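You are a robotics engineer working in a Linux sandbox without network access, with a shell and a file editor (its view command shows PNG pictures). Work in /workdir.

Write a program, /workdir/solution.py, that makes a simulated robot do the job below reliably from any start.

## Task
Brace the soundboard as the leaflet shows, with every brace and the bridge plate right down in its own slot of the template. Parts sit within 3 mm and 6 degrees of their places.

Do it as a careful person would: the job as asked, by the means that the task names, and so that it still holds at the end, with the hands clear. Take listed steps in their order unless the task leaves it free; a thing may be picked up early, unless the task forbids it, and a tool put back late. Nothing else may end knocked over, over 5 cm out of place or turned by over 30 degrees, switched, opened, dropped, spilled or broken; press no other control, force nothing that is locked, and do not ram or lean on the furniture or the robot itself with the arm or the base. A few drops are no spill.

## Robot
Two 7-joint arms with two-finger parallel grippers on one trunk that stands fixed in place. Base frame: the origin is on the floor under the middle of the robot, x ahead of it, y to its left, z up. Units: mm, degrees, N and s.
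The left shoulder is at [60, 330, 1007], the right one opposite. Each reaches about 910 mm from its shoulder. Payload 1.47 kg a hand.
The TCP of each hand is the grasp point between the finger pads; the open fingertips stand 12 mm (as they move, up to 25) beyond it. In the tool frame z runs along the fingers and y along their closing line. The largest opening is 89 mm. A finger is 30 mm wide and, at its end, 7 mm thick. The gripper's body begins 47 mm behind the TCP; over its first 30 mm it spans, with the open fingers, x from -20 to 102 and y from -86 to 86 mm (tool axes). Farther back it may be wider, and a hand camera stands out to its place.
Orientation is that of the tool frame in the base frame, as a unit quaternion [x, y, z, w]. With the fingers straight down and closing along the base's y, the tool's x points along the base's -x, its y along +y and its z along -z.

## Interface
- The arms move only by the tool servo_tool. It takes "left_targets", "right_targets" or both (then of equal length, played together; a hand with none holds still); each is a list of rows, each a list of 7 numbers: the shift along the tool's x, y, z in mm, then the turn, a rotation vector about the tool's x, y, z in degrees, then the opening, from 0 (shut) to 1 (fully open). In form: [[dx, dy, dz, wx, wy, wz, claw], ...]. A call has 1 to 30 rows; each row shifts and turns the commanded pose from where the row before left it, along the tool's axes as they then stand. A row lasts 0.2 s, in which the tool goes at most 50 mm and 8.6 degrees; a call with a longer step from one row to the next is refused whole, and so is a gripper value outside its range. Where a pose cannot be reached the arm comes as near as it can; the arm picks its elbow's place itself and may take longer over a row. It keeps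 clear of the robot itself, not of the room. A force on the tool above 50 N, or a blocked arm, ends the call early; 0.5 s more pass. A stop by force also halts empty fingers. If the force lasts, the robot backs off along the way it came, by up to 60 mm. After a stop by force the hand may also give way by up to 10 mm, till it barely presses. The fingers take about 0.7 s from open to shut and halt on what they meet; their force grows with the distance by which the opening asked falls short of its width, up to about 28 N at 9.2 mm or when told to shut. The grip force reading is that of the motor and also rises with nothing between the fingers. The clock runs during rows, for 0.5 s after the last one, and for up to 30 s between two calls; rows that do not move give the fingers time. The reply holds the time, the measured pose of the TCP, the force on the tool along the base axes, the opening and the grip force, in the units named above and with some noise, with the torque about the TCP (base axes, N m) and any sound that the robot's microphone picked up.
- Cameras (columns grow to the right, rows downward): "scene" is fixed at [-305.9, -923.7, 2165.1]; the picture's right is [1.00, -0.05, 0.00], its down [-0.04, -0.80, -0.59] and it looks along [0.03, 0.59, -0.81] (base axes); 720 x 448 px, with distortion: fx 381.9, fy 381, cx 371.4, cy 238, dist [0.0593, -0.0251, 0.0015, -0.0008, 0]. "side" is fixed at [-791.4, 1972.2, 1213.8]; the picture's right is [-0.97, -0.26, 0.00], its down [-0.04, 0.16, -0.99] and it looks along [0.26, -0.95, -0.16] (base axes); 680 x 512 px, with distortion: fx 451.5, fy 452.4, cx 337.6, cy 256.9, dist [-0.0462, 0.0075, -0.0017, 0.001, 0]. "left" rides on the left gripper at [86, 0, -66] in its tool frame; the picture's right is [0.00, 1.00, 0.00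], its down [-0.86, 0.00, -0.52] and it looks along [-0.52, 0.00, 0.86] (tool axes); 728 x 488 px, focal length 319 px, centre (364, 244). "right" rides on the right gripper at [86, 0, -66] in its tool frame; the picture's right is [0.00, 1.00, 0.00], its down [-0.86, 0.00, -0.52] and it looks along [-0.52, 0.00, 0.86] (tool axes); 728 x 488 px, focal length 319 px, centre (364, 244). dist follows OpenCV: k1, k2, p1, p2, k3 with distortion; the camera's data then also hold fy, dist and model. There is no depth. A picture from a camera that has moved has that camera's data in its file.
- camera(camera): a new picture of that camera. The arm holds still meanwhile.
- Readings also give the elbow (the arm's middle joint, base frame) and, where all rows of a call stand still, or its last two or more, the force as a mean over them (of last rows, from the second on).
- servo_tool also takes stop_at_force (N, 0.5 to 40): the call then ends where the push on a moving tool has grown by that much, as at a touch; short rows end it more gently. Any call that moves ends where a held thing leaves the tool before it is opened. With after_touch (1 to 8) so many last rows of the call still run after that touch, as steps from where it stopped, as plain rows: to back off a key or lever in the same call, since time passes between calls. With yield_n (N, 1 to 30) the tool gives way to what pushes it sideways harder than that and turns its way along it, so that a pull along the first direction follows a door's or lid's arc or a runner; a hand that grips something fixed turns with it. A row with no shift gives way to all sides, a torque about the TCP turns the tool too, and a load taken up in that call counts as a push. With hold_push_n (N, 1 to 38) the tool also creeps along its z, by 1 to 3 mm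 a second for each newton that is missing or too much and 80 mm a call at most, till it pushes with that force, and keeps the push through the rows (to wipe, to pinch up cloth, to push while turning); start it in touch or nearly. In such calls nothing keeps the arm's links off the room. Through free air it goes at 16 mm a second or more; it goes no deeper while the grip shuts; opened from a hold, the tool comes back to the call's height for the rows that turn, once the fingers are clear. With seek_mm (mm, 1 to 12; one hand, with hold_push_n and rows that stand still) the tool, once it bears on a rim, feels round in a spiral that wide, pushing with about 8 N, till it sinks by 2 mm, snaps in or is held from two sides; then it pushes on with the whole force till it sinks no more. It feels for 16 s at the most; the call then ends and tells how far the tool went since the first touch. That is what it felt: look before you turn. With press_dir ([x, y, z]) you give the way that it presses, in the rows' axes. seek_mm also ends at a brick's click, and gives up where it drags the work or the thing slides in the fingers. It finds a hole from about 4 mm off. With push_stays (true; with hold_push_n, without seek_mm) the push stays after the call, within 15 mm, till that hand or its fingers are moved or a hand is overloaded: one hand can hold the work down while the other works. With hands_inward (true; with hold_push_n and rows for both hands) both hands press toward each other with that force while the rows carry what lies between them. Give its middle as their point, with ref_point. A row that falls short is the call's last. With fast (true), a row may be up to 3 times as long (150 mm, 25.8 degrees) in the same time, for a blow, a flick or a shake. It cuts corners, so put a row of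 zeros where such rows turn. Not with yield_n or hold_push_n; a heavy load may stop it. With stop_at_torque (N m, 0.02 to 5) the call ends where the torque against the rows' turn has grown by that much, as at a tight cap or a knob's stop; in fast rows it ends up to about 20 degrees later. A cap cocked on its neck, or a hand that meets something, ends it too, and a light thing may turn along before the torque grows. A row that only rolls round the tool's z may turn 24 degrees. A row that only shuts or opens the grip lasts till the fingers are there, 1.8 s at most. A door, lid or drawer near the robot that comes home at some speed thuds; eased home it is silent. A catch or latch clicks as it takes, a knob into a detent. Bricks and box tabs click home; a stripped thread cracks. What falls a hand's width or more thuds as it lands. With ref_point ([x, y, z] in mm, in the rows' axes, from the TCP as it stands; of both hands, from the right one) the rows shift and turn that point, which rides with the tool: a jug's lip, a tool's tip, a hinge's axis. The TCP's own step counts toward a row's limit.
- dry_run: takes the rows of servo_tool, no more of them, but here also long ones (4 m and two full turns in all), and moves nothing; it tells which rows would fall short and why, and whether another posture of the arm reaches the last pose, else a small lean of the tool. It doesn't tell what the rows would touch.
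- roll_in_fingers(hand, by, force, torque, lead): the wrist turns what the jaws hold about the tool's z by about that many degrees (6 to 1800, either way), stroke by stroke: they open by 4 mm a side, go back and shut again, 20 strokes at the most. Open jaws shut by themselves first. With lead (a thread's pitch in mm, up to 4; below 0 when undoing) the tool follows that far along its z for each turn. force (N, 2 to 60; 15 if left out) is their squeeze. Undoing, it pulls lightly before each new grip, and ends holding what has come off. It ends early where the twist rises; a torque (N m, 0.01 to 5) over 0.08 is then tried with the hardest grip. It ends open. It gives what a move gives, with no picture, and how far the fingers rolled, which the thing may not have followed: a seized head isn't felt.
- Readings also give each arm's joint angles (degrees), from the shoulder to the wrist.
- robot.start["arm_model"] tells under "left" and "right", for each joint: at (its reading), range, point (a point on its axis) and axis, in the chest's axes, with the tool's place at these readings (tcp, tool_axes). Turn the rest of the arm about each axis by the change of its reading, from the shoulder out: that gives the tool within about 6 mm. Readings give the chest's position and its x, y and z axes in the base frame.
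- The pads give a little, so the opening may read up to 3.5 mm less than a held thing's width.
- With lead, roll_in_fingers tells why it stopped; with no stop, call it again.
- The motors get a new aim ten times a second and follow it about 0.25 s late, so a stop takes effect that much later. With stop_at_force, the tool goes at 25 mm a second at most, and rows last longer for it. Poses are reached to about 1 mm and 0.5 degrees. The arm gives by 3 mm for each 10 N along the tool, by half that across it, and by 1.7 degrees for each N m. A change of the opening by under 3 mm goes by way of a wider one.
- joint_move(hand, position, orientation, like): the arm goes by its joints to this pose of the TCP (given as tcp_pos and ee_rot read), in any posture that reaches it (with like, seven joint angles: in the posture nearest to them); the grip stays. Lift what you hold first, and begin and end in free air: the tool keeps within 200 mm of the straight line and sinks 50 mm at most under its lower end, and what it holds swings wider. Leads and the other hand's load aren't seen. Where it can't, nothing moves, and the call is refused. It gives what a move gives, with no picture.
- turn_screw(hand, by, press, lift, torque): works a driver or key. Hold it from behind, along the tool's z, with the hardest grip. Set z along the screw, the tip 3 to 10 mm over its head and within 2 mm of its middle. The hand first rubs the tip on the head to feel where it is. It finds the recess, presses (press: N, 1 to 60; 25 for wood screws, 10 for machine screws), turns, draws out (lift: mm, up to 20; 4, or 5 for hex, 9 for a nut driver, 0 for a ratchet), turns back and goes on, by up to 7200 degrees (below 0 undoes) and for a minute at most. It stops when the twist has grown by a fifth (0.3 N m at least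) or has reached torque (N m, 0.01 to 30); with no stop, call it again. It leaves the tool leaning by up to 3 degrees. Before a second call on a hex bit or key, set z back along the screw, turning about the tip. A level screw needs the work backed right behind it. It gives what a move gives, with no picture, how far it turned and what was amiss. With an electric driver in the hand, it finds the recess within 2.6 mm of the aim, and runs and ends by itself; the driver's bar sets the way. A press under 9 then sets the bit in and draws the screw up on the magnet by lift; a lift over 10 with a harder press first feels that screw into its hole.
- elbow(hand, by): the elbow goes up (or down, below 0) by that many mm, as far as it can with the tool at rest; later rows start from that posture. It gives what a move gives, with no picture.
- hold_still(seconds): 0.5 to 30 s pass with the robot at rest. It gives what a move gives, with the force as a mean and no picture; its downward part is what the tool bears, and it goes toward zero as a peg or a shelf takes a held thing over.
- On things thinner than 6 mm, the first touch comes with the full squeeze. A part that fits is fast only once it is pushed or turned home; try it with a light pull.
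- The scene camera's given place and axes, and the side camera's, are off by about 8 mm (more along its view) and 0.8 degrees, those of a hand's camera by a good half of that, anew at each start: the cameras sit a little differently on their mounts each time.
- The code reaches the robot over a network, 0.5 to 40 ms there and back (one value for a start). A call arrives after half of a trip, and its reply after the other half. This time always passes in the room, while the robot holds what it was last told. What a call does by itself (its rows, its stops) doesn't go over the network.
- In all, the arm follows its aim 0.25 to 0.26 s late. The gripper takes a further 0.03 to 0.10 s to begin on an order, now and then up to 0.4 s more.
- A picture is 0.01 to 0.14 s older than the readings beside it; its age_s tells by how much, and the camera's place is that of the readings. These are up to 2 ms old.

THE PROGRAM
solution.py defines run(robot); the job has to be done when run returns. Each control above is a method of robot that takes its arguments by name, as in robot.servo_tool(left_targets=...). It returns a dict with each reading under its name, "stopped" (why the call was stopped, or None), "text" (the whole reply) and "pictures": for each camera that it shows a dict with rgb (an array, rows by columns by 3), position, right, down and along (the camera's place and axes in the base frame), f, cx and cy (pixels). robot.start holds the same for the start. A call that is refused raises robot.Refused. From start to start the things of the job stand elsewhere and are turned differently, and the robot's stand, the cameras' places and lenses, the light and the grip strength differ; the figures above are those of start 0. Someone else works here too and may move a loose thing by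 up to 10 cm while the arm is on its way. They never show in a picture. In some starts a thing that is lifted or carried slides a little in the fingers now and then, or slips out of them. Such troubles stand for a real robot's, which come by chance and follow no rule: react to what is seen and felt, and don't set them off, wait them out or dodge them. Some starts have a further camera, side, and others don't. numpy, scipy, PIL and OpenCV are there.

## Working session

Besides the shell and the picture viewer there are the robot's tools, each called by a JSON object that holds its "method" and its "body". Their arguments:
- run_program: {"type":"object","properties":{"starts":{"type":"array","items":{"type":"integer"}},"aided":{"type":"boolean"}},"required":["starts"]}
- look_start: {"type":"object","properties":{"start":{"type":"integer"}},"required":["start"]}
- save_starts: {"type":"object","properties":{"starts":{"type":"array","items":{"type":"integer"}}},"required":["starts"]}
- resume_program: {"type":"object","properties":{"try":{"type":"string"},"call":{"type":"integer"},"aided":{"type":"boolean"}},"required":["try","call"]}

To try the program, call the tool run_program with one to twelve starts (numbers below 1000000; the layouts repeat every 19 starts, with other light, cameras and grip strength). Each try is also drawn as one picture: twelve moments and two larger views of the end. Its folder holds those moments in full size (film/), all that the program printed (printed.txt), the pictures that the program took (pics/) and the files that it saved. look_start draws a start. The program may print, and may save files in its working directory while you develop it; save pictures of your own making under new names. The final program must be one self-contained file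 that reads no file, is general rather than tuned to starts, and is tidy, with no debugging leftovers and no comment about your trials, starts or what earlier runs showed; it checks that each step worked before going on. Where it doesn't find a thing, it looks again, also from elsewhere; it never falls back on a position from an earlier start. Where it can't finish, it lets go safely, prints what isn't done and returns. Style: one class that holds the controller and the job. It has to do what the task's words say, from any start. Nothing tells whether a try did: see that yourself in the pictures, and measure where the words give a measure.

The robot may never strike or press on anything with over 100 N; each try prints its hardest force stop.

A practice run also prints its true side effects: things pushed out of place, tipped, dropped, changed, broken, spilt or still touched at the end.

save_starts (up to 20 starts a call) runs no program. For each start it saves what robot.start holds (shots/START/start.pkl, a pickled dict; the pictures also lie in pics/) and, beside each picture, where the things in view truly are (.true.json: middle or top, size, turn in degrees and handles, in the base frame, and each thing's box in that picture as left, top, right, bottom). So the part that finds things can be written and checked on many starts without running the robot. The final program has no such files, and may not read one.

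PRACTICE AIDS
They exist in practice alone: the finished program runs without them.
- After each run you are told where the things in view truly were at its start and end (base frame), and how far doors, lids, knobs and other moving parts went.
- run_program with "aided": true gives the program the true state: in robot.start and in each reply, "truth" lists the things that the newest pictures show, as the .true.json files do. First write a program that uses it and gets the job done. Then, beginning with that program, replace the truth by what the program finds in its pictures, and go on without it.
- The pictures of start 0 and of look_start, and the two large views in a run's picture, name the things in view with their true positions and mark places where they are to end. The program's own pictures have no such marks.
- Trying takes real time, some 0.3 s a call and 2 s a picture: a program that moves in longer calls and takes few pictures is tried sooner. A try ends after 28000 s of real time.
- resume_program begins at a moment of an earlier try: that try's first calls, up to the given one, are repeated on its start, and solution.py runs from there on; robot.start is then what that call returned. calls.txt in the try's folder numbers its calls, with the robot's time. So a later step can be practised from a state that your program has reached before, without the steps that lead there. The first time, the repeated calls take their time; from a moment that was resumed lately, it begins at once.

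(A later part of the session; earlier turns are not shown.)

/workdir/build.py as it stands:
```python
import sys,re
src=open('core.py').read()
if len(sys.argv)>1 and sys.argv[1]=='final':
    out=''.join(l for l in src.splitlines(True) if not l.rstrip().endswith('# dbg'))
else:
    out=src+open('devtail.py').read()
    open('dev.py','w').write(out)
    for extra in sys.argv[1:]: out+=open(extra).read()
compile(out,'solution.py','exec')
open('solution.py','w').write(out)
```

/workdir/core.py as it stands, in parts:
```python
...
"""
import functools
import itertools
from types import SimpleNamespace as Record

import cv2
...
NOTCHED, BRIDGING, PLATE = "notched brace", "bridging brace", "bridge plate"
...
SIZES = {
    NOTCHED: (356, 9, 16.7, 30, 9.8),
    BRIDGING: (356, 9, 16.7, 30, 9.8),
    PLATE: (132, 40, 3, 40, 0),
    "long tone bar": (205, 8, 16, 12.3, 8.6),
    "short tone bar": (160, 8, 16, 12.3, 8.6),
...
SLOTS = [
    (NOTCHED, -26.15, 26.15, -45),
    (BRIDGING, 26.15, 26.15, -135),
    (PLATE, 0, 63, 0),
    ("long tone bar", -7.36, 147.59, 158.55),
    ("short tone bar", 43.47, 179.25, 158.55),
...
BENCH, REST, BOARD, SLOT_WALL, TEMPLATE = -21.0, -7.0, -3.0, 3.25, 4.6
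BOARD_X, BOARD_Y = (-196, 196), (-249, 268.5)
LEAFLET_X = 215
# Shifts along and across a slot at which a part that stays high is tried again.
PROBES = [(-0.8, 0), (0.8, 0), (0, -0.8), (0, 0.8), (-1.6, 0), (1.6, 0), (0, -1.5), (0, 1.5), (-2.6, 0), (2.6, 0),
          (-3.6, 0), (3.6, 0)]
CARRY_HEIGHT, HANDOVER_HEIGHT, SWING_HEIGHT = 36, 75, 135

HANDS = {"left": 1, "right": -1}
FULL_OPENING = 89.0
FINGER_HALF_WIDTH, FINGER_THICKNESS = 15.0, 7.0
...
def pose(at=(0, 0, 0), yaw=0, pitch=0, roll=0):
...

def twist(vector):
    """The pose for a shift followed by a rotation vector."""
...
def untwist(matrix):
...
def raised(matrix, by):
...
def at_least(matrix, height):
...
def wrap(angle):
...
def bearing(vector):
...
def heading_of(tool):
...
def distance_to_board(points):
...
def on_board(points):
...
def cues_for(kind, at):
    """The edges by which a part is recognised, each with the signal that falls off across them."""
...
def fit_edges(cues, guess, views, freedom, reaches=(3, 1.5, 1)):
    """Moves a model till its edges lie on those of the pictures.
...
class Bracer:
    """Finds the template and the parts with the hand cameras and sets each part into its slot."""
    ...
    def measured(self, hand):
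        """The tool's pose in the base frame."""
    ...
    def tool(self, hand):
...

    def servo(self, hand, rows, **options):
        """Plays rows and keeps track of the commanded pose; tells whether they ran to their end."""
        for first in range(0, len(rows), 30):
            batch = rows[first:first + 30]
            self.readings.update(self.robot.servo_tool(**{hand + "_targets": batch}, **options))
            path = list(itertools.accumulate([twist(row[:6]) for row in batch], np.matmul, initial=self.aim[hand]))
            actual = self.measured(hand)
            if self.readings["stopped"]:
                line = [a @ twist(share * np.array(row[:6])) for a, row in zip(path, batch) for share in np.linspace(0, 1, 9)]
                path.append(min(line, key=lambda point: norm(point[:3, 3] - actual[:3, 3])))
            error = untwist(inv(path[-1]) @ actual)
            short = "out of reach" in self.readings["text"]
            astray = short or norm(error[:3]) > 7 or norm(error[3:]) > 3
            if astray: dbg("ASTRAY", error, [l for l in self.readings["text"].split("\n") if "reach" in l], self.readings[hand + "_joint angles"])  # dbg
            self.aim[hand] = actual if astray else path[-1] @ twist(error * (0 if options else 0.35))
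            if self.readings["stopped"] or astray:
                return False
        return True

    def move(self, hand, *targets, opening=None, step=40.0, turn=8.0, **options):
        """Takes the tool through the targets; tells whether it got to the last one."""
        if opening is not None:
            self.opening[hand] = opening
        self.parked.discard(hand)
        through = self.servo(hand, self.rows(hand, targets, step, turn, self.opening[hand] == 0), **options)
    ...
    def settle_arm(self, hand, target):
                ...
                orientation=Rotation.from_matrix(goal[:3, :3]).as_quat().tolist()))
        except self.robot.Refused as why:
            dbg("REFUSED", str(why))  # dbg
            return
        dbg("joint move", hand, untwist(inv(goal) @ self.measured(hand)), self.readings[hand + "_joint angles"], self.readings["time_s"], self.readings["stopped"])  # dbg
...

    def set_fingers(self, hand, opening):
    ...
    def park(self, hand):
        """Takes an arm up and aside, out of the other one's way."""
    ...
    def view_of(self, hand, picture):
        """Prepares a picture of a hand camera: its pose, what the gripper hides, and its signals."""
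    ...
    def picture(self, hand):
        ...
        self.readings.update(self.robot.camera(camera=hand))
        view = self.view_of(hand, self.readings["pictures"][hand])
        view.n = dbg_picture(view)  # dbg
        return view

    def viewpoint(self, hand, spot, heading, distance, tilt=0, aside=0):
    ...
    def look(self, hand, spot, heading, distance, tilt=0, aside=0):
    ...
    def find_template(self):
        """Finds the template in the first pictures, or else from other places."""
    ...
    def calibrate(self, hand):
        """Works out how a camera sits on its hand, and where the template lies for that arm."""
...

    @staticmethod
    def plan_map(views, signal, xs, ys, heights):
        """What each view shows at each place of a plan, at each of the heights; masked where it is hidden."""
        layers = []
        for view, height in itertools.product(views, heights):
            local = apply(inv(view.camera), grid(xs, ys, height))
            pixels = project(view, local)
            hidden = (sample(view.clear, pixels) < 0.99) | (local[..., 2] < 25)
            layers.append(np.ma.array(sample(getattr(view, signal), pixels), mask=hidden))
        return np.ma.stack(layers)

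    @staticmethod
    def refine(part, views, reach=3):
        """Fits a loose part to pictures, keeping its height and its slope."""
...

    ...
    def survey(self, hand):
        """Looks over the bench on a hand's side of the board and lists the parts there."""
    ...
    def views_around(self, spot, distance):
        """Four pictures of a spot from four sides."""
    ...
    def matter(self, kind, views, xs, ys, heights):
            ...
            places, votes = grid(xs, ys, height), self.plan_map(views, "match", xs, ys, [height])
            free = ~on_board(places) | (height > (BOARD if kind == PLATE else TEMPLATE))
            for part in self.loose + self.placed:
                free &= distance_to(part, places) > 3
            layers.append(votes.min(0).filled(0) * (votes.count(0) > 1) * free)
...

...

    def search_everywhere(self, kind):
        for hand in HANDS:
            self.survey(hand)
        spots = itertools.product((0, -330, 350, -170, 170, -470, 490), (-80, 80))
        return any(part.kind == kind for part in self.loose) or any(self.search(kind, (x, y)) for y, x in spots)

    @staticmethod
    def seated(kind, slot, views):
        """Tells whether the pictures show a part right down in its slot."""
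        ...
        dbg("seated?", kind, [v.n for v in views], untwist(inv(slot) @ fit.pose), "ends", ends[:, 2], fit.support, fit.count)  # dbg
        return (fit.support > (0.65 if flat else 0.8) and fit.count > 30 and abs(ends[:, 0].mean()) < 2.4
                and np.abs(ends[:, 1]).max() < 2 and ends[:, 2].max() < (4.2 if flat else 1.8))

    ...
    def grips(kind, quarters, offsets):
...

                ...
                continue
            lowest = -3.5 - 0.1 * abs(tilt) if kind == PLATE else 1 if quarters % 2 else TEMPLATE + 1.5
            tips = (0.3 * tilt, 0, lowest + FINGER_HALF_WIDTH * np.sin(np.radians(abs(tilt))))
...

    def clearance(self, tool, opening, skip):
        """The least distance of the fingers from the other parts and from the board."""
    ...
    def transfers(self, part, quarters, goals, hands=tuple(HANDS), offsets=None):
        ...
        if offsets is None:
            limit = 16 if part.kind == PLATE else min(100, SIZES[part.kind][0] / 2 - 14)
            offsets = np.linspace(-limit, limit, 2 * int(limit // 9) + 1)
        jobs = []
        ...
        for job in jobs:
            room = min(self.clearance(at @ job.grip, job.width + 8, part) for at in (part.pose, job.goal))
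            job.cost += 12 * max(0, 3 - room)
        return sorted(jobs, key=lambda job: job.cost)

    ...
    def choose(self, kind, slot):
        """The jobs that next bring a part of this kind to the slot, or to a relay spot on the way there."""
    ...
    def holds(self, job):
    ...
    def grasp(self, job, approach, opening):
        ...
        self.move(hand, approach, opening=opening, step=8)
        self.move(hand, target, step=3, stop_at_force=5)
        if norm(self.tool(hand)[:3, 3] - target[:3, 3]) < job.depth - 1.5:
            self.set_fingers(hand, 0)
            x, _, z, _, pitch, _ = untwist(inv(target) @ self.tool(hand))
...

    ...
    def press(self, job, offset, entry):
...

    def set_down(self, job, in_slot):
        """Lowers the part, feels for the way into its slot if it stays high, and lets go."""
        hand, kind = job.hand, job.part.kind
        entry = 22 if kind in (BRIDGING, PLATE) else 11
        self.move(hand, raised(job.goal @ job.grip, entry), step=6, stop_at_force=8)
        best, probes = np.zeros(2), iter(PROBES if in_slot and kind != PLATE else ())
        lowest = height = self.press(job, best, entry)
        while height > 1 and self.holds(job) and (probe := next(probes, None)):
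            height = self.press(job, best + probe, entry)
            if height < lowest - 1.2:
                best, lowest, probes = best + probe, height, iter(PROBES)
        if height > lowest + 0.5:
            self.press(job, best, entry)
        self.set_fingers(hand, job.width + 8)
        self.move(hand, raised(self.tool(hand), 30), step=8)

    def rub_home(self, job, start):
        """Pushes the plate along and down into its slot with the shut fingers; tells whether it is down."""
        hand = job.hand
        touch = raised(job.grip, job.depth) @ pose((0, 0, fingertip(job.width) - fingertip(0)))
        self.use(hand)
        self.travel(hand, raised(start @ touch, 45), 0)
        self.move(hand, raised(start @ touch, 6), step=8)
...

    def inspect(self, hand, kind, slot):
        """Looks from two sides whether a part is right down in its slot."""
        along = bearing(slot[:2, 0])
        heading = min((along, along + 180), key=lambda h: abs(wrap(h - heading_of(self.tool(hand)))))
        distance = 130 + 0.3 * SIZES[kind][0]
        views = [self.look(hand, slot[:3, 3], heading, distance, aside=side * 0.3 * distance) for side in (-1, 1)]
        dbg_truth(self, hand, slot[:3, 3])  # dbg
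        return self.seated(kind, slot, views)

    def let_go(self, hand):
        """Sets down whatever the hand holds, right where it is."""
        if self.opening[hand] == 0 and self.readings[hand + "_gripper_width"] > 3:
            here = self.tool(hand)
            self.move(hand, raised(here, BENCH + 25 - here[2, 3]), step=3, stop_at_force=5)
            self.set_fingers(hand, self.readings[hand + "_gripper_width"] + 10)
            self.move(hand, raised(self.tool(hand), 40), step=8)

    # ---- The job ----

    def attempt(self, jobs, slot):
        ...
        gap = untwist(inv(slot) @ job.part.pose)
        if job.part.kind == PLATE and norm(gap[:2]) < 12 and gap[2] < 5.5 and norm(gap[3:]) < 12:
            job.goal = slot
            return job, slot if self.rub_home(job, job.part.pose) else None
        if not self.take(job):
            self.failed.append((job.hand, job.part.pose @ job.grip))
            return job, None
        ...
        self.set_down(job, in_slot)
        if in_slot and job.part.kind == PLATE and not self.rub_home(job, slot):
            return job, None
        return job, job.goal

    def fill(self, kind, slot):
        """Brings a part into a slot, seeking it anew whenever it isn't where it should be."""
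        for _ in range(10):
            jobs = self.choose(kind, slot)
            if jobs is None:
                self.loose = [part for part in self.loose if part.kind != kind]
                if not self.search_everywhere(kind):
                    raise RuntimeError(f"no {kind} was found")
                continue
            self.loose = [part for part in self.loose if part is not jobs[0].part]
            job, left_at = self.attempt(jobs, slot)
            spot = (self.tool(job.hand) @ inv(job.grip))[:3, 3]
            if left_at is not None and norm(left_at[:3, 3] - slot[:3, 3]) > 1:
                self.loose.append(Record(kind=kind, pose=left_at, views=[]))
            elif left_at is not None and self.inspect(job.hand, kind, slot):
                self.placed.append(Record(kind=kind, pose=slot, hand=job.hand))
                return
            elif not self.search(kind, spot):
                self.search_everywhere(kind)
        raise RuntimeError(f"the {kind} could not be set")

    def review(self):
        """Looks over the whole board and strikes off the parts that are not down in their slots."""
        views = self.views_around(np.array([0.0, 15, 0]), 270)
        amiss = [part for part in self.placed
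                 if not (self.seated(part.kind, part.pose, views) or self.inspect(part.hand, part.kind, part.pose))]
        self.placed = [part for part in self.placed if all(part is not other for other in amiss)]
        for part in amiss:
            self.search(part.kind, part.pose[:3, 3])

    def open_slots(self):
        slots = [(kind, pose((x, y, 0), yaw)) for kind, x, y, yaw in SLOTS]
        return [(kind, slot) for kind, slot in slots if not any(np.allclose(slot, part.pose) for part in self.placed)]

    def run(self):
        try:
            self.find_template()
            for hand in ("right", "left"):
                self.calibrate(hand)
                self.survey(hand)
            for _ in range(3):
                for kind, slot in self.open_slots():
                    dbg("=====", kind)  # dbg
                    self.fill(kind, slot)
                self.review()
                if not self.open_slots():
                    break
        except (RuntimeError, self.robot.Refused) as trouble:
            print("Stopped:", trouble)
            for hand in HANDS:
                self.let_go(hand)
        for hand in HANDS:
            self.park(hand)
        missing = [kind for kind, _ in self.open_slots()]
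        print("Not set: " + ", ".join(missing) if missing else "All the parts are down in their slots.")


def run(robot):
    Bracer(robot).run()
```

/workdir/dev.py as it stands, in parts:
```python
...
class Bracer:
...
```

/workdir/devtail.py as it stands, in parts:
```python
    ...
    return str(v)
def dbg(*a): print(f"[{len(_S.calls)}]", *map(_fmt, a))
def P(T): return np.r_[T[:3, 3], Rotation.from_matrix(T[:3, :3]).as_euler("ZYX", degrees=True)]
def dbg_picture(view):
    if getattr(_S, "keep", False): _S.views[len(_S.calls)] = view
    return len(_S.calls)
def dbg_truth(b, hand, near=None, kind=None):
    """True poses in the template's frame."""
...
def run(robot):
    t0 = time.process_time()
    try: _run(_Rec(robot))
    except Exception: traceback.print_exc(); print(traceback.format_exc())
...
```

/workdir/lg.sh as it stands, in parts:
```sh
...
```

```bash
cd /workdir && grep -h "^\[\(19[3-9]\|20[0-2]\|28[5-9]\|29[0-2]\)\] \(move\|gripped\)" runs/008_start2/printed.txt | cut -c1-175; grep -n "seated? bridging\|guess\|match\|FOUND" runs/008_start15/printed.txt | head -24 | cut -c1-170
cat > er0.py <<'E'
import re,glob,numpy as np
np.set_printoptions(precision=2,suppress=True)
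pairs=[];pairs2=[]
for f in glob.glob('runs/008*/printed.txt'):
    L=open(f).read().split('\n')
    def err(l): return np.array(re.search(r'err \[([^\]]*)\]',l).group(1).split(),float)
    for i,l in enumerate(L):
        if '] gripped' in l and 'move' in L[i-1] and 'move' in L[i-2] and 'stopped' not in L[i-1]:
            pairs.append(np.r_[err(L[i-2])[:3],err(L[i-1])[:3]])
        if '] touch [0. 0.]' in l and 'move' in L[i-2] and 'move' in L[i-3]:
            pairs2.append(np.r_[err(L[i-3])[:3],err(L[i-2])[:3],err(L[i-1])[:3]])
a=np.array(pairs); print(len(a),'std',a.std(0),'mean',a.mean(0)); print([np.polyfit(a[:,k],a[:,k+3],1) for k in range(3)],[np.corrcoef(a[:,k],a[:,k+3])[0,1] for k in range(3)])
a=np.array(pairs2); print(len(a),'std',a.std(0),'mean',a.mean(0)); print([np.corrcoef(a[:,k],a[:,k+3])[0,1] for k in range(3)],[np.corrcoef(a[:,k+3],a[:,k+6])[0,1] for k in range(2)])
E
python3 er0.py
```

```text
[193] move right [-177.62 -344.34   10.49    2.59   -0.02 -179.77] err [ 0.39 -0.35 -0.62  0.23  0.02  0.02] F [0.0, 0.1, 0.3] w 17.80 q7 1.20 t 312.10 
[194] gripped 8.00 26.60 [0.0, 0.1, -0.2] rel [ 0.39 -0.35 -0.42 -0.12  0.01  0.02]
[195] move right [-176.54 -343.33   69.79    2.59   -0.01  179.88] err [ 1.13 -1.31 -2.5  -0.12  0.    0.02] F [-0.3, 0.3, 0.3] w 8.00 q7 -4.20 t 315.00 
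[196] move right [-90.08  18.54  65.9   24.55  -0.1  179.86] err [-1.15  2.88  1.39 -0.14  0.09  0.28] F [-0.7, 0.0, -0.6] w 8.00 q7 22.00 t 319.50 
[197] move right [-89.38  22.04  42.    24.67   0.04 179.77] err [ 0.95 -0.01  0.29 -0.23 -0.05  0.16] F [1.2, -0.1, 0.0] w 8.00 q7 22.80 t 321.00 
[198] move right [-88.98  21.34  35.3   24.55  -0.01 179.99] err [ 1.03  0.8  -7.01 -0.01  0.    0.28] F [-0.5, -0.2, 0.1] w 8.00 q7 23.50 t 323.80 stopped in row 11 (right ha
[199] move right [-88.59  22.84  36.    24.55  -0.12 179.97] err [ 1.22 -0.4  -7.71 -0.03  0.11  0.28] F [-0.1, -0.6, 1.4] w 8.00 q7 23.60 t 326.80 stopped in row 11 (right ha
[200] move right [-89.68  22.14  35.2   24.55  -0.01 179.99] err [ 1.53 -0.22 -6.91 -0.01  0.    0.28] F [0.5, -0.7, 0.4] w 8.00 q7 23.50 t 329.70 stopped in row 12 (right han
[201] move right [ -90.58   21.64   34.2    24.55    0.1  -179.98] err [-0.3   0.66 -5.91  0.02 -0.11  0.28] F [-1.2, -0.7, 1.5] w 8.00 q7 23.50 t 332.20 stopped in row 10 (ri
[202] move right [ -90.48   21.14   33.2    24.67    0.08 -179.87] err [-0.42 -0.45 -4.91  0.13 -0.09  0.16] F [-0.4, 0.5, 0.1] w 8.00 q7 23.30 t 334.80 stopped in row 10 (rig
[285] move right [  28.95 -334.59    8.14   19.41   -0.01  179.99] err [ 1.99 -0.27  1.74 -0.01  0.01  0.22] F [-0.4, 0.2, 0.2] w 17.70 q7 -21.50 t 496.20 
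[286] gripped 8.10 26.70 [-0.2, 0.1, 0.4] rel [ 1.96 -0.17  0.74 -0.01  0.01 -0.25]
[287] move right [  32.14 -335.18   65.64   19.88   -0.01  179.99] err [ 2.84  1.36  0.5  -0.01  0.   -0.25] F [-0.3, 0.8, 0.2] w 8.10 q7 -22.10 t 498.90 
[288] move right [-123.95   72.53   65.09   24.89   -0.12  179.97] err [-0.38  0.71  1.05 -0.03  0.11 -0.06] F [-0.1, -0.2, 0.2] w 8.10 q7 17.00 t 503.60 
[289] move right [-124.05   73.43   40.19   25.     -0.04 -179.9 ] err [-0.09 -0.14  0.95  0.1   0.02 -0.17] F [0.2, -0.1, 0.2] w 8.10 q7 17.20 t 505.10 
[290] move right [-123.35   73.63   32.39   25.     -0.04 -179.9 ] err [ 0.63 -0.03 -5.25  0.1   0.02 -0.17] F [-0.6, -1.1, 0.6] w 8.10 q7 17.20 t 508.50 stopped in row 14 (ri
[291] move right [-122.25   74.44   34.09   24.89   -0.04 -179.9 ] err [ 1.16 -0.3  -6.95  0.1   0.02 -0.06] F [-0.5, 0.0, 0.3] w 8.10 q7 17.20 t 510.50 stopped in row 7 (righ
[292] move right [-123.45   73.93   32.39   25.     -0.04 -179.9 ] err [ 1.47 -0.35 -5.25  0.1   0.02 -0.17] F [0.8, -0.4, -0.3] w 8.10 q7 17.20 t 513.60 stopped in row 13 (ri
97:[102] seated? bridging brace [99, 102] [-2.53 -0.08 -1.11 -0.   -0.06 -0.01] ends [-1.3  -0.93] 0.99 371
102:[114] match 0.74 325 152 90
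103:[114]    guess 0 [349.     3.83  -4.98  90.    -2.68   0.  ] [326.49  12.27  19.38  92.04  -5.53 -13.19] 0.34 168
104:[114]    guess 0 [349.     3.83   0.02  90.    -2.68   0.  ] [332.67  17.14  11.58  92.12  -3.37  16.11] 0.19 84
105:[114]    guess 1 [340.65   3.26   7.2   90.    -2.68  90.  ] [309.03   5.96  39.66  94.06  -7.69 113.3 ] 0.43 183
106:[114]    guess 1 [340.65   3.26  12.2   90.    -2.68  90.  ] [326.84 -29.83  27.72 100.13 -11.51  99.19] 0.18 77
107:[114]    guess 2 [349.     3.05  11.7   90.    -2.68 180.  ] [326.5    4.73  31.61  94.58  -8.21 174.43] 0.37 152
108:[114]    guess 2 [349.     3.05  16.7   90.    -2.68 180.  ] [344.19   5.89  20.16  92.82  -3.76 176.44] 0.25 103
109:[114]    guess 3 [357.35   3.26   7.2   90.    -2.68 -90.  ] [322.04   7.11  35.2   95.9   -9.47 -66.65] 0.40 168
110:[114]    guess 3 [357.35   3.26  12.2   90.    -2.68 -90.  ] [342.19   0.02  26.73  97.29  -9.31 -80.48] 0.19 81
111:[114] match 0.71 324 187 90
112:[114]    guess 0 [347.    73.18  -5.73  90.    -0.45   0.  ] [343.76  63.01   2.56  93.49  -6.9   -2.99] 0.33 162
113:[114]    guess 0 [347.    73.18  -0.73  90.    -0.45   0.  ] [334.75  31.51   6.63 104.32 -17.03  42.82] 0.32 152
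114:[114]    guess 1 [338.65  73.08   6.47  90.    -0.45  90.  ] [342.63  73.06   8.59  86.25   0.27 108.29] 0.38 163
115:[114]    guess 1 [338.65  73.08  11.47  90.    -0.45  90.  ] [343.05  42.5   10.18 101.01 -11.87 107.77] 0.14 62
116:[114]    guess 2 [347.    73.05  10.97  90.    -0.45 180.  ] [341.44  88.18  22.5   79.93   6.31 179.85] 0.39 159
117:[114]    guess 2 [347.    73.05  15.97  90.    -0.45 180.  ] [ 333.83   79.94   32.77   91.01   -4.72 -144.44] 0.29 132
118:[114]    guess 3 [355.35  73.08   6.47  90.    -0.45 -90.  ] [341.27  84.79  22.14  90.46  -4.14 -86.88] 0.32 140
119:[114]    guess 3 [355.35  73.08  11.47  90.    -0.45 -90.  ] [356.81  73.87   8.11  87.99   1.32 -75.  ] 0.14 64
120:[114] match 0.68 279 164 80
121:[114]    guess 0 [256.94  26.69  -8.77  80.     1.24   0.  ] [256.95  21.87  -9.07  80.53   0.2   -2.81] 0.14 98
122:[114]    guess 0 [256.94  26.69  -3.77  80.     1.24   0.  ] [257.6   23.07  -6.23  79.97   0.65  -7.67] 0.14 102
123:[114]    guess 1 [248.76  28.4    3.42  80.     1.24  90.  ] [243.36   4.43   2.78  84.29  -3.75  92.98] 0.16 109
124:[114]    guess 1 [248.76  28.4    8.42  80.     1.24  90.  ] [245.22  19.26   8.35  79.82   1.68  87.3 ] 0.11 72
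73 std [0.81 0.69 0.68 0.71 0.53 0.6 ] mean [-0.13 -0.04 -0.04 -0.06 -0.    0.21]
[array([ 0.15, -0.04]), array([0.17, 0.01]), array([0.2 , 0.22])] [np.float64(0.1753346889786466), np.float64(0.22356217171022102), np.float64(0.22581684866979748)]
70 std [1.07 0.84 1.04 0.65 0.62 0.75 1.12 0.41 2.82] mean [ 0.06  0.16  0.08 -0.03 -0.05  0.15  0.45 -0.02 -4.54]
[np.float64(0.2630576091364826), np.float64(0.15692459198917724), np.float64(0.3590103938203203)] [np.float64(0.40214004331164893), np.float64(0.47254128494667125)]
```

```bash
cd /workdir && cat > mv.py <<'E'
import sys,pickle,numpy as np,glob
for d in sys.argv[1:]:
    start,calls=pickle.load(open(d+'/rec.pkl','rb'))
    known=[(t['name'],np.array(t['centre'])) for t in start.get('truth') or [] if 'centre' in t]
    for i,(n,k,r) in enumerate(calls):
        for t in r.get('truth') or []:
            if 'centre' not in t or t['centre'][2]>757: continue
            c=np.array(t['centre'])
            if not any(nm==t['name'] and np.linalg.norm(c-p)<4 for nm,p in known):
                print(d,i+1,t['name'],t['centre'],t['size'],t['yaw'],t['tilt'],'tcp',r['left_tcp_pos'],r['right_tcp_pos']); known.append((t['name'],c))
E
python3 mv.py runs/008* runs/007*; python3 - <<'E'
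import pickle
s,c=pickle.load(open('runs/008_start2/rec.pkl','rb'))
print(c[197][2]['stopped']); print(c[197][2]['text'][-500:])
s,c=pickle.load(open('runs/008_start5/rec.pkl','rb'))
print(c[116][2]['stopped']); print(c[116][2]['text'][-400:])
E
```

```text
runs/008_start12 24 clamp bar [820.0, -940.0, 748.0] [24.0, 124.0, 16.0] -90.0 0 tcp [490.3, 610.5, 1015.5] [664.5, -620.9, 989.5]
runs/008_start12 106 clamp bar [820.0, -995.0, 748.0] [24.0, 124.0, 16.0] -90.0 0 tcp [491.5, 608.4, 1018.1] [729.7, -583.5, 833.4]
runs/008_start13 5 plate rest [459.0, -537.0, 747.0] [70.0, 70.0, 14.0] -52.0 0 tcp [490.9, 609.3, 1017.7] [391.2, -141.7, 856.6]
runs/008_start13 23 clamp bar [570.0, -890.0, 748.0] [24.0, 124.0, 16.0] -90.0 0 tcp [490.7, 609.4, 1017.7] [427.2, -575.9, 978.2]
runs/008_start13 33 clamp bar [570.0, -945.0, 748.0] [24.0, 124.0, 16.0] -90.0 0 tcp [490.7, 609.6, 1017.7] [489.7, -610.8, 1016.7]
runs/008_start13 116 bridge plate [454.0, -531.0, 755.0] [40.0, 132.0, 3.0] -52.0 0 tcp [488.8, 610.5, 1017.2] [459.9, -536.4, 817.7]
runs/008_start15 6 plate rest [659.0, -572.0, 747.0] [70.0, 70.0, 14.0] -63.0 0 tcp [489.8, 610.5, 1017.1] [638.3, -143.4, 859.3]
runs/008_start15 24 clamp bar [820.0, -890.0, 748.0] [24.0, 124.0, 16.0] -90.0 0 tcp [490.1, 610.7, 1017.0] [661.6, -565.1, 978.6]
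runs/008_start15 176 clamp bar [820.0, -945.0, 748.0] [24.0, 124.0, 16.0] -90.0 0 tcp [490.8, 609.7, 1016.3] [659.0, -571.0, 834.0]
runs/008_start2 5 plate rest [699.0, -490.0, 747.0] [70.0, 70.0, 14.0] -98.0 0 tcp [491.6, 609.0, 1015.3] [642.6, -89.2, 899.2]
runs/008_start2 24 clamp bar [820.0, -840.0, 748.0] [24.0, 124.0, 16.0] -90.0 0 tcp [491.7, 609.1, 1015.1] [674.9, -528.8, 988.2]
runs/008_start2 105 clamp bar [820.0, -895.0, 748.0] [24.0, 124.0, 16.0] -90.0 0 tcp [490.2, 612.2, 1016.9] [682.8, -487.2, 833.8]
runs/008_start5 21 plate rest [701.0, -576.0, 747.0] [70.0, 70.0, 14.0] -111.0 0 tcp [490.1, 607.7, 1015.6] [681.1, -413.7, 986.5]
runs/008_start5 24 clamp bar [820.0, -890.0, 748.0] [24.0, 124.0, 16.0] -90.0 0 tcp [490.4, 607.4, 1015.6] [661.8, -567.6, 988.5]
runs/008_start5 109 clamp bar [820.0, -945.0, 748.0] [24.0, 124.0, 16.0] -90.0 0 tcp [491.7, 610.0, 1016.7] [699.6, -574.5, 834.4]
runs/008_start5 113 clamp bar [820.0, -1000.0, 748.0] [24.0, 124.0, 16.0] -90.0 0 tcp [491.6, 610.2, 1016.7] [701.7, -574.6, 799.1]
runs/008_start5 117 bridge plate [705.0, -517.0, 741.0] [40.0, 132.0, 3.0] -112.0 0 tcp [491.4, 610.7, 1016.8] [693.4, -444.4, 816.3]
runs/008_start8 25 clamp bar [720.0, -940.0, 748.0] [24.0, 124.0, 16.0] -90.0 0 tcp [489.7, 610.4, 1015.6] [586.0, -632.4, 987.4]
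runs/007_start1 25 clamp bar [770.0, -790.0, 748.0] [24.0, 124.0, 16.0] -90.0 0 tcp [490.3, 610.9, 1016.1] [631.1, -481.9, 981.4]
runs/007_start1 366 stub brace [588.0, -280.0, 748.0] [50.0, 8.0, 16.0] 17.0 0 tcp [489.7, 610.2, 1018.9] [621.7, -219.5, 829.2]
runs/007_start2 5 plate rest [699.0, -490.0, 747.0] [70.0, 70.0, 14.0] -98.0 0 tcp [491.4, 609.0, 1015.2] [641.7, -88.8, 869.3]
runs/007_start2 25 clamp bar [820.0, -840.0, 748.0] [24.0, 124.0, 16.0] -90.0 0 tcp [491.5, 609.2, 1015.0] [676.0, -524.4, 987.6]
runs/007_start2 118 clamp bar [820.0, -895.0, 748.0] [24.0, 124.0, 16.0] -90.0 0 tcp [488.3, 608.7, 1017.8] [698.0, -488.7, 833.3]
runs/007_start3 25 clamp bar [770.0, -790.0, 748.0] [24.0, 124.0, 16.0] -90.0 0 tcp [489.9, 609.5, 1016.8] [627.6, -474.7, 981.9]
runs/007_start3 113 clamp bar [770.0, -845.0, 748.0] [24.0, 124.0, 16.0] -90.0 0 tcp [489.8, 611.8, 1016.3] [624.5, -451.4, 836.0]
runs/007_start4 22 plate rest [625.0, -531.0, 747.0] [70.0, 70.0, 14.0] -54.0 0 tcp [489.8, 610.3, 1017.5] [626.6, -368.6, 980.5]
runs/007_start4 25 clamp bar [770.0, -840.0, 748.0] [24.0, 124.0, 16.0] -90.0 0 tcp [489.7, 610.0, 1017.7] [628.1, -528.9, 980.6]
runs/007_start4 115 clamp bar [770.0, -895.0, 748.0] [24.0, 124.0, 16.0] -90.0 0 tcp [490.5, 610.2, 1017.2] [625.8, -531.3, 834.8]
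runs/007_start4 118 clamp bar [770.0, -950.0, 748.0] [24.0, 124.0, 16.0] -90.0 0 tcp [490.5, 610.2, 1017.2] [623.8, -530.8, 799.1]
stopped in row 11 (right hand): the force on the tool changed by as much as was asked; the commanded pose now lies on the row's line, as far along as the tool got
que: [-0.02, 0.0, -0.02]
right_gripper_width: 8.0
right_grasp_force: 26.6
right_joint angles: [6.0, 43.9, 32.9, 90.1, -27.6, 54.3, 23.5]
right_elbow: [290.1, -275.8, 1188.2]
right joints allow a turn about the tool's z of: [190.0, -210.0]
chest position: [0.2, 0.0, 1007.1]
chest axes: [[1.0, 0.0, 0.0], [0.0, 1.0, 0.0], [0.0, 0.0, 1.0]]
stopped in row 11 (right hand): the force on the tool changed by as much as was asked; the commanded pose now lies on the row's line, as far along as the tool got
stopped in row 9 (right hand): the held thing left the tool; the commanded pose is now the measured one
orce: 20.7
right_joint angles: [3.1, 44.1, -18.5, 80.8, 15.3, 56.9, -2.1]
right_elbow: [300.7, -334.9, 1186.4]
right joints allow a turn about the tool's z of: [190.0, -200.0]
chest position: [-0.1, 0.4, 1007.1]
chest axes: [[1.0, 0.0002, 0.0001], [-0.0002, 1.0, -0.0003], [-0.0001, 0.0003, 1.0]]
stopped in row 9 (right hand): the held thing left the tool; the commanded pose is now the measured one
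```

```bash
cd /workdir && cp core.py core_v2.py && cat > e4.py <<'E'
from ed import Ed
e=Ed()
e.rep("import itertools\n","import itertools\nimport re\n")
e.fn('servo','''
    def servo(self, hand, rows, **options):
        """Plays rows and keeps track of the commanded pose; tells whether they ran to their end."""
        for first in range(0, len(rows), 30):
            batch = rows[first:first + 30]
            self.readings.update(self.robot.servo_tool(**{hand + "_targets": batch}, **options))
            path = list(itertools.accumulate([twist(row[:6]) for row in batch], np.matmul, initial=self.aim[hand]))
            actual, stopped = self.measured(hand), self.readings["stopped"]
            if stopped:
                row = re.search(r"row (\\d+).*on the row's line", stopped)
                path.append(actual)
                if row:
                    start, step = path[int(row[1]) - 1], np.array(batch[int(row[1]) - 1][:6])
                    share = untwist(inv(start) @ actual)[:3] @ step[:3] / max(step[:3] @ step[:3], 0.01)
                    path[-1] = start @ twist(np.r_[share * step[:3], np.clip(share, 0, 1) * step[3:]])
            error = untwist(inv(path[-1]) @ actual)
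            astray = "out of reach" in self.readings["text"] or norm(error[:3]) > 7 or norm(error[3:]) > 3
            if astray: dbg("ASTRAY", error, [l for l in self.readings["text"].split("\\n") if "reach" in l], self.readings[hand + "_joint angles"])  # dbg
            self.aim[hand] = actual if astray else path[-1] @ twist(error * (0 if stopped else 0.35))
            if stopped or astray:
                return False
        return True
''')
e.rep('''        except self.robot.Refused as why:
            dbg("REFUSED", str(why))  # dbg
''','''        except self.robot.Refused:
            dbg("REFUSED", traceback.format_exc()[-200:])  # dbg
''')
e.rep('''        view = self.view_of(hand, self.readings["pictures"][hand])
        view.n = dbg_picture(view)  # dbg
        return view
''','''        return dbg_picture(self.view_of(hand, self.readings["pictures"][hand]))  # dbg
        return self.view_of(hand, self.readings["pictures"][hand])
''')
e.rep('''            free = ~on_board(places) | (height > (BOARD if kind == PLATE else TEMPLATE))
''','''            free = ~on_board(places) | (height > (BOARD if kind == PLATE else TEMPLATE))
            free &= (places[..., 0] < LEAFLET_X) | (np.abs(places[..., 1]) > LEAFLET_HALF_WIDTH)
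''')
e.rep("LEAFLET_X = 215\n","LEAFLET_X, LEAFLET_HALF_WIDTH = 215, 260\n")
e.rep('''and fit.count > 30 and abs(ends[:, 0].mean()) < 2.4
''','''and fit.count > 30 and abs(ends[:, 0].mean()) < 4
''')
e.rep('''            limit = 16 if part.kind == PLATE else min(100, SIZES[part.kind][0] / 2 - 14)
''','''            limit = 0 if part.kind == PLATE else min(100, SIZES[part.kind][0] / 2 - 14)
''')
e.rep('''            room = min(self.clearance(at @ job.grip, job.width + 8, part) for at in (part.pose, job.goal))
            job.cost += 12 * max(0, 3 - room)
''','''            release = raised(job.goal, TEMPLATE + PLATE_OVERREACH if part.kind == PLATE else 0)
            for at, gap in ((part.pose, 10), (release, RELEASE_GAP)):
                room = self.clearance(at @ job.grip, job.width + gap, part)
                job.cost += 12 * max(0, 3 - room) + 60 * (room < 0.5)
''')
e.rep("lowest = -3.5 - 0.1 * abs(tilt) if","lowest = -PLATE_OVERREACH - 0.1 * abs(tilt) if")
e.rep("CARRY_HEIGHT, HANDOVER_HEIGHT, SWING_HEIGHT = 36, 75, 135\n","CARRY_HEIGHT, HANDOVER_HEIGHT, SWING_HEIGHT = 36, 75, 135\n# How far the fingertips reach below the plate, and by how much the fingers open to let a part go.\nPLATE_OVERREACH, RELEASE_GAP = 3.5, 7\n")
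e.fn('route','''
    @staticmethod
    def route(job):
        """The tool's way from the part to above its goal; it keeps the part's ends away from the leaflet."""
        part, half = job.part, SIZES[job.part.kind][0] / 2
        gap = untwist(inv(job.goal) @ part.pose)
        if part.kind != PLATE and norm(gap[:2]) < 8 and abs(gap[5]) < 5:
            lifted = at_least(raised(part.pose, 3), TEMPLATE + 3)
            return [at @ job.grip for at in (lifted, at_least(job.goal, lifted[2, 3]))]
        start = at_least(raised(part.pose, 20), CARRY_HEIGHT + abs(part.pose[2, 0]) * half)
        back = pose((min(0, LEAFLET_X - half - abs(job.grip[0, 3]) - start[0, 3]), 0, 0)) @ start
        return [at @ job.grip for at in (start, back, at_least(job.goal, CARRY_HEIGHT))]
''')
e.rep('''        self.move(hand, target, step=3, stop_at_force=5)
        if norm(self.tool(hand)[:3, 3] - target[:3, 3]) < job.depth - 1.5:
''','''        down = False
        for force in (5, 12):
            if not down:
                self.move(hand, target, step=3, stop_at_force=force)
                down = norm(self.tool(hand)[:3, 3] - target[:3, 3]) < job.depth - 1.5
        if down:
''')
e.fn('set_down','''
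    def set_down(self, job, in_slot):
        """Lowers the part, feels for the way into its slot if it stays high, rubs it home and lets go."""
        hand, kind = job.hand, job.part.kind
        target, feel = job.goal @ job.grip, in_slot and kind != PLATE
        entry = min(22 if kind in (BRIDGING, PLATE) else 11, self.tool(hand)[2, 3] - target[2, 3])
        self.move(hand, raised(target, entry), step=6, stop_at_force=8)
        best, probes = np.zeros(2), iter(PROBES if feel else ())
        lowest = height = self.press(job, best, entry)
        while height > 1 and self.holds(job) and (probe := next(probes, None)):
            height = self.press(job, best + probe, entry)
            if height < lowest - 1.2:
                best, lowest, probes = best + probe, height, iter(PROBES)
        if height > lowest + 0.5:
            height = self.press(job, best, entry)
        if feel and -0.2 < height < 3:
            self.move(hand, *[job.goal @ pose((best[0] + shift, best[1], height - 2)) @ job.grip
                              for shift in (0, 1.5, -1.5, 0)], step=0.8)
            dbg("wiggle", untwist(inv(job.goal) @ self.tool(hand) @ inv(job.grip)), self.readings[hand + "_force"])  # dbg
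        self.set_fingers(hand, job.width + RELEASE_GAP)
        self.move(hand, raised(self.tool(hand), 30), step=8)
''')
e.fn('inspect','''
    def inspect(self, hand, kind, slot):
        """Looks from two sides whether a part is right down in its slot; one that only lies there is listed loose."""
        along = bearing(slot[:2, 0])
        heading = min((along, along + 180), key=lambda h: abs(wrap(h - heading_of(self.tool(hand)))))
        distance = 130 + 0.3 * SIZES[kind][0]
        views = [self.look(hand, slot[:3, 3], heading, distance, aside=side * 0.3 * distance) for side in (-1, 1)]
        dbg_truth(self, hand, slot[:3, 3])  # dbg
        if self.seated(kind, slot, views):
            return "seated"
        guess = raised(slot, 3)
        fit = fit_edges(cues_for(kind, guess), guess, views, (3, 3, 3, 0, 2, 3), (5, 3, 1.5, 1))
        dbg("near?", untwist(inv(slot) @ fit.pose), fit.support, fit.count)  # dbg
        if fit.support < (0.7 if kind == PLATE else 0.9) or fit.count < 30:
            return "missing"
        self.loose.append(Record(kind=kind, pose=fit.pose, views=views))
        return "loose"
''')
e.rep('''        if job.part.kind == PLATE and norm(gap[:2]) < 12 and gap[2] < 5.5 and norm(gap[3:]) < 12:
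            job.goal = slot
            return job, slot if self.rub_home(job, job.part.pose) else None
''','''        if job.part.kind == PLATE and norm(gap[:2]) < 8 and gap[2] < 7 and norm(gap[3:]) < 10:
            job.goal = slot
            self.rub_home(job, job.part.pose)
            return job, slot
''')
e.rep('''        if in_slot and job.part.kind == PLATE and not self.rub_home(job, slot):
            return job, None
''','''        if in_slot and job.part.kind == PLATE and not self.rub_home(job, slot):
            return job, None
''')
e.rep('''            self.rub_home(job, job.part.pose)
            return job, slot
''','''            return job, slot if self.rub_home(job, job.part.pose) else None
''')
e.fn('fill','''
    def fill(self, kind, slot):
        """Brings a part a step nearer to its slot, and seeks it anew if it isn't where it should be then."""
        jobs = self.choose(kind, slot)
        if jobs is None:
            self.loose = [part for part in self.loose if part.kind != kind]
            self.search_everywhere(kind)
            return
        self.loose = [part for part in self.loose if part is not jobs[0].part]
        job, left_at = self.attempt(jobs, slot)
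        spot = (self.tool(job.hand) @ inv(job.grip))[:3, 3]
        if left_at is not None and norm(left_at[:3, 3] - slot[:3, 3]) > 1:
            self.loose.append(Record(kind=kind, pose=left_at, views=[]))
            return
        state = "missing" if left_at is None else self.inspect(job.hand, kind, slot)
        if state == "seated":
            self.placed.append(Record(kind=kind, pose=slot, hand=job.hand))
        elif state == "missing":
            if self.placed and distance_to_board(spot) < 60 + SIZES[kind][0] / 2:
                self.review()
            if not self.search(kind, spot):
                self.search_everywhere(kind)
''')
e.fn('review','''
    def review(self):
        """Looks over the whole board and strikes off the parts that are not down in their slots."""
        views = self.views_around(np.array([0.0, 15, 0]), 270)
        states = ["seated" if self.seated(part.kind, part.pose, views) else self.inspect(part.hand, part.kind, part.pose)
                  for part in self.placed]
        missing = [part for part, state in zip(self.placed, states) if state == "missing"]
        self.placed = [part for part, state in zip(self.placed, states) if state == "seated"]
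        for part in missing:
            self.search(part.kind, part.pose[:3, 3])
''')
e.fn('run','''
    def run(self):
        try:
            self.find_template()
            for hand in ("right", "left"):
                self.calibrate(hand)
                self.survey(hand)
            tries = collections.Counter()
            while self.open_slots():
                index = self.open_slots()[0]
                kind, x, y, yaw = SLOTS[index]
                tries[index] += 1
                if tries[index] > MAX_TRIES:
                    raise RuntimeError(f"the {kind} could not be set")
                dbg("=====", kind)  # dbg
                self.fill(kind, pose((x, y, 0), yaw))
                if not self.open_slots():
                    self.review()
        except (RuntimeError, self.robot.Refused) as trouble:
            print("Stopped:", trouble)
            for hand in HANDS:
                self.let_go(hand)
        for hand in HANDS:
            self.park(hand)
        missing = [SLOTS[index][0] for index in self.open_slots()]
        print("Not set: " + ", ".join(missing) if missing else "All the parts are down in their slots.")
''')
e.fn('open_slots','''
    def open_slots(self):
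        return [index for index, (_, x, y, _) in enumerate(SLOTS)
                if not any(np.allclose(part.pose[:2, 3], (x, y)) for part in self.placed)]
''')
e.rep("import functools\n","import collections\nimport functools\n")
e.rep("CARRY_HEIGHT, HANDOVER_HEIGHT,","MAX_TRIES = 12\nCARRY_HEIGHT, HANDOVER_HEIGHT,")
e.fn('search_everywhere','''
    def search_everywhere(self, kind):
        for hand in HANDS:
            self.survey(hand)
        spots = itertools.product((0, -330, 350, -170, 170, -470, 490), (-80, 80))
        if not (any(part.kind == kind for part in self.loose) or any(self.search(kind, (x, y)) for y, x in spots)):
            raise RuntimeError(f"no {kind} was found")
''')
e.save()
t=open('devtail.py').read()
t=t.replace('def dbg(*a): print(f"[{len(_S.calls)}]", *map(_fmt, a))','_S.log = None\ndef dbg(*a): print(f"[{len(_S.calls)}]", *map(_fmt, a), file=_S.log, flush=True)')
t=t.replace('''    return len(_S.calls)
def dbg_truth''','''    view.n = len(_S.calls)
    return view
def dbg_truth''')
t=t.replace('    t0 = time.process_time()\n','    t0 = time.process_time(); _S.log = open("log.txt", "w")\n')
open('devtail.py','w').write(t)
E
python3 e4.py && python3 build.py && sed -i 's/printed.txt/log.txt/' lg.sh && cat > stress.py <<'E'


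# ---------------- development only: drops parts to practise finding them again ----------------
_carry = Bracer.carry
def _dropping_carry(self, job):
    if not hasattr(self, "rng"):
        self.rng = np.random.default_rng(int(abs(self.robot.start["left_tcp_pos"][0] * 10 + self.robot.start["right_tcp_pos"][1] * 1000)))
        self.dropped = set()
    key = (job.part.kind, len(self.placed))
    if key not in self.dropped:
        self.dropped.add(key)
        if self.rng.random() < DROP_CHANCE:
            hand, way = job.hand, self.route(job)
            self.move(hand, way[0], step=12)
            rows = self.rows(hand, way[1:], 22, 6, True)
            cut = int(np.clip(self.rng.uniform(0.1, 1.0) * len(rows), 1, len(rows)))
            roll = 0 if job.part.kind == PLATE else self.rng.choice(ROLLS)
            rows = rows[:cut]
            if roll:
                rows += [[0, 0, 0, roll / 5, 0, 0, 0]] * 5
            rows += [[0, 0, 0, 0, 0, 0, (job.width + 25) / 89]] * 3
            self.opening[hand] = job.width + 25
            self.servo(hand, rows)
            self.move(hand, raised(self.tool(hand), 15))
            self.set_fingers(hand, 0)
            dbg("DROPPED", job.part.kind, "roll", roll, P(self.tool(hand) @ inv(job.grip)))
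            return self.holds(job)
    return _carry(self, job)
Bracer.carry = _dropping_carry
DROP_CHANCE, ROLLS = 0.4, [0, 0, 0, 35, -35]
E
python3 build.py stress.py; python3 replay.py runs/008_start8 2>&1 | tail -12 | cut -c1-200
```

```text
[70] move left [ -27.38  304.5    10.     -3.72    0.11 -179.94] err [ 0.71  0.27 -0.09  0.06 -0.11 -0.13] F [0.7, -0.5, -0.8] w 19.40 q7 5.20 t 113.60 
[71] gripped 8.80 27.90 [0.6, -0.2, 0.4] rel [ 0.81  0.27 -0.19  0.06 -0.11 -0.13]
[72] move left [ -26.99  305.25   67.1    -3.72    0.11 -179.94] err [ 0.24 -0.5   0.    0.06 -0.   -0.13] F [-0.1, -0.4, 0.5] w 8.80 q7 7.70 t 116.50 
[73] move left [-24.71  25.36  67.77 -44.97   0.21 179.99] err [ 0.78 -0.46 -0.66 -0.01 -0.11 -0.03] F [-0.2, -0.1, -0.5] w 8.80 q7 -5.60 t 120.00 
[74] move left [-25.6   25.43  42.47 -44.86   0.21 179.99] err [ 0.09  0.12 -0.36 -0.01 -0.11 -0.14] F [-0.3, -0.7, 0.4] w 8.80 q7 -5.50 t 121.50 
[75] move left [ -25.6    24.92   31.37  -44.97    0.1  -179.97] err [ 0.45  0.48 -3.26  0.03  0.   -0.03] F [0.6, 0.3, -0.9] w 8.80 q7 -5.50 t 125.30 stopped in row 14 (left hand): the force on the t
[75] touch [0. 0.] 0.26 [ 0.45 -0.46  0.26  0.03 -0.    0.03] [0.6, 0.3, -0.9] [0.02, 0.04, 0.01]
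[76] move left [ -25.6    24.92   31.17  -44.97    0.1  -179.97] err [ 0.45  0.48 -1.8   0.03  0.   -0.03] F [-0.3, 0.6, -0.2] w 16.70 q7 -5.50 t 126.40 
[76] wiggle [ 0.45 -0.46  0.06  0.03 -0.    0.03] [-0.3, 0.6, -0.2]
[78] ASTRAY [ -5.42  72.24 -70.43   0.04   0.11   0.15] [] [51.0, 37.7, -4.0, 71.1, 2.5, 71.3, 1.8]
[78] move left [-81.07 -22.61 162.1  -45.12  -0.04 179.97] err [ -5.42  72.24 -70.43   0.04   0.11   0.15] F [0.1, 0.1, -1.0] w 88.70 q7 1.80 t 129.80 
DIVERGED at 78 hold_still servo_tool
```

```bash
cd /workdir && python3 - <<'E'
from ed import Ed
e=Ed()
e.rep("and ends[:, 2].max() < (4.2 if flat else 1.8))","and -3.5 < ends[:, 2].min() and ends[:, 2].max() < (4.2 if flat else 1.8))")
e.rep("        if fit.support < (0.7 if kind == PLATE else 0.9) or fit.count < 30:\n","        if fit.support < (0.7 if kind == PLATE else 0.9) or fit.count < 30 or fit.pose[2, 3] < -2:\n")
e.save()
E
python3 build.py stress.py
```

```text
(no output)
```

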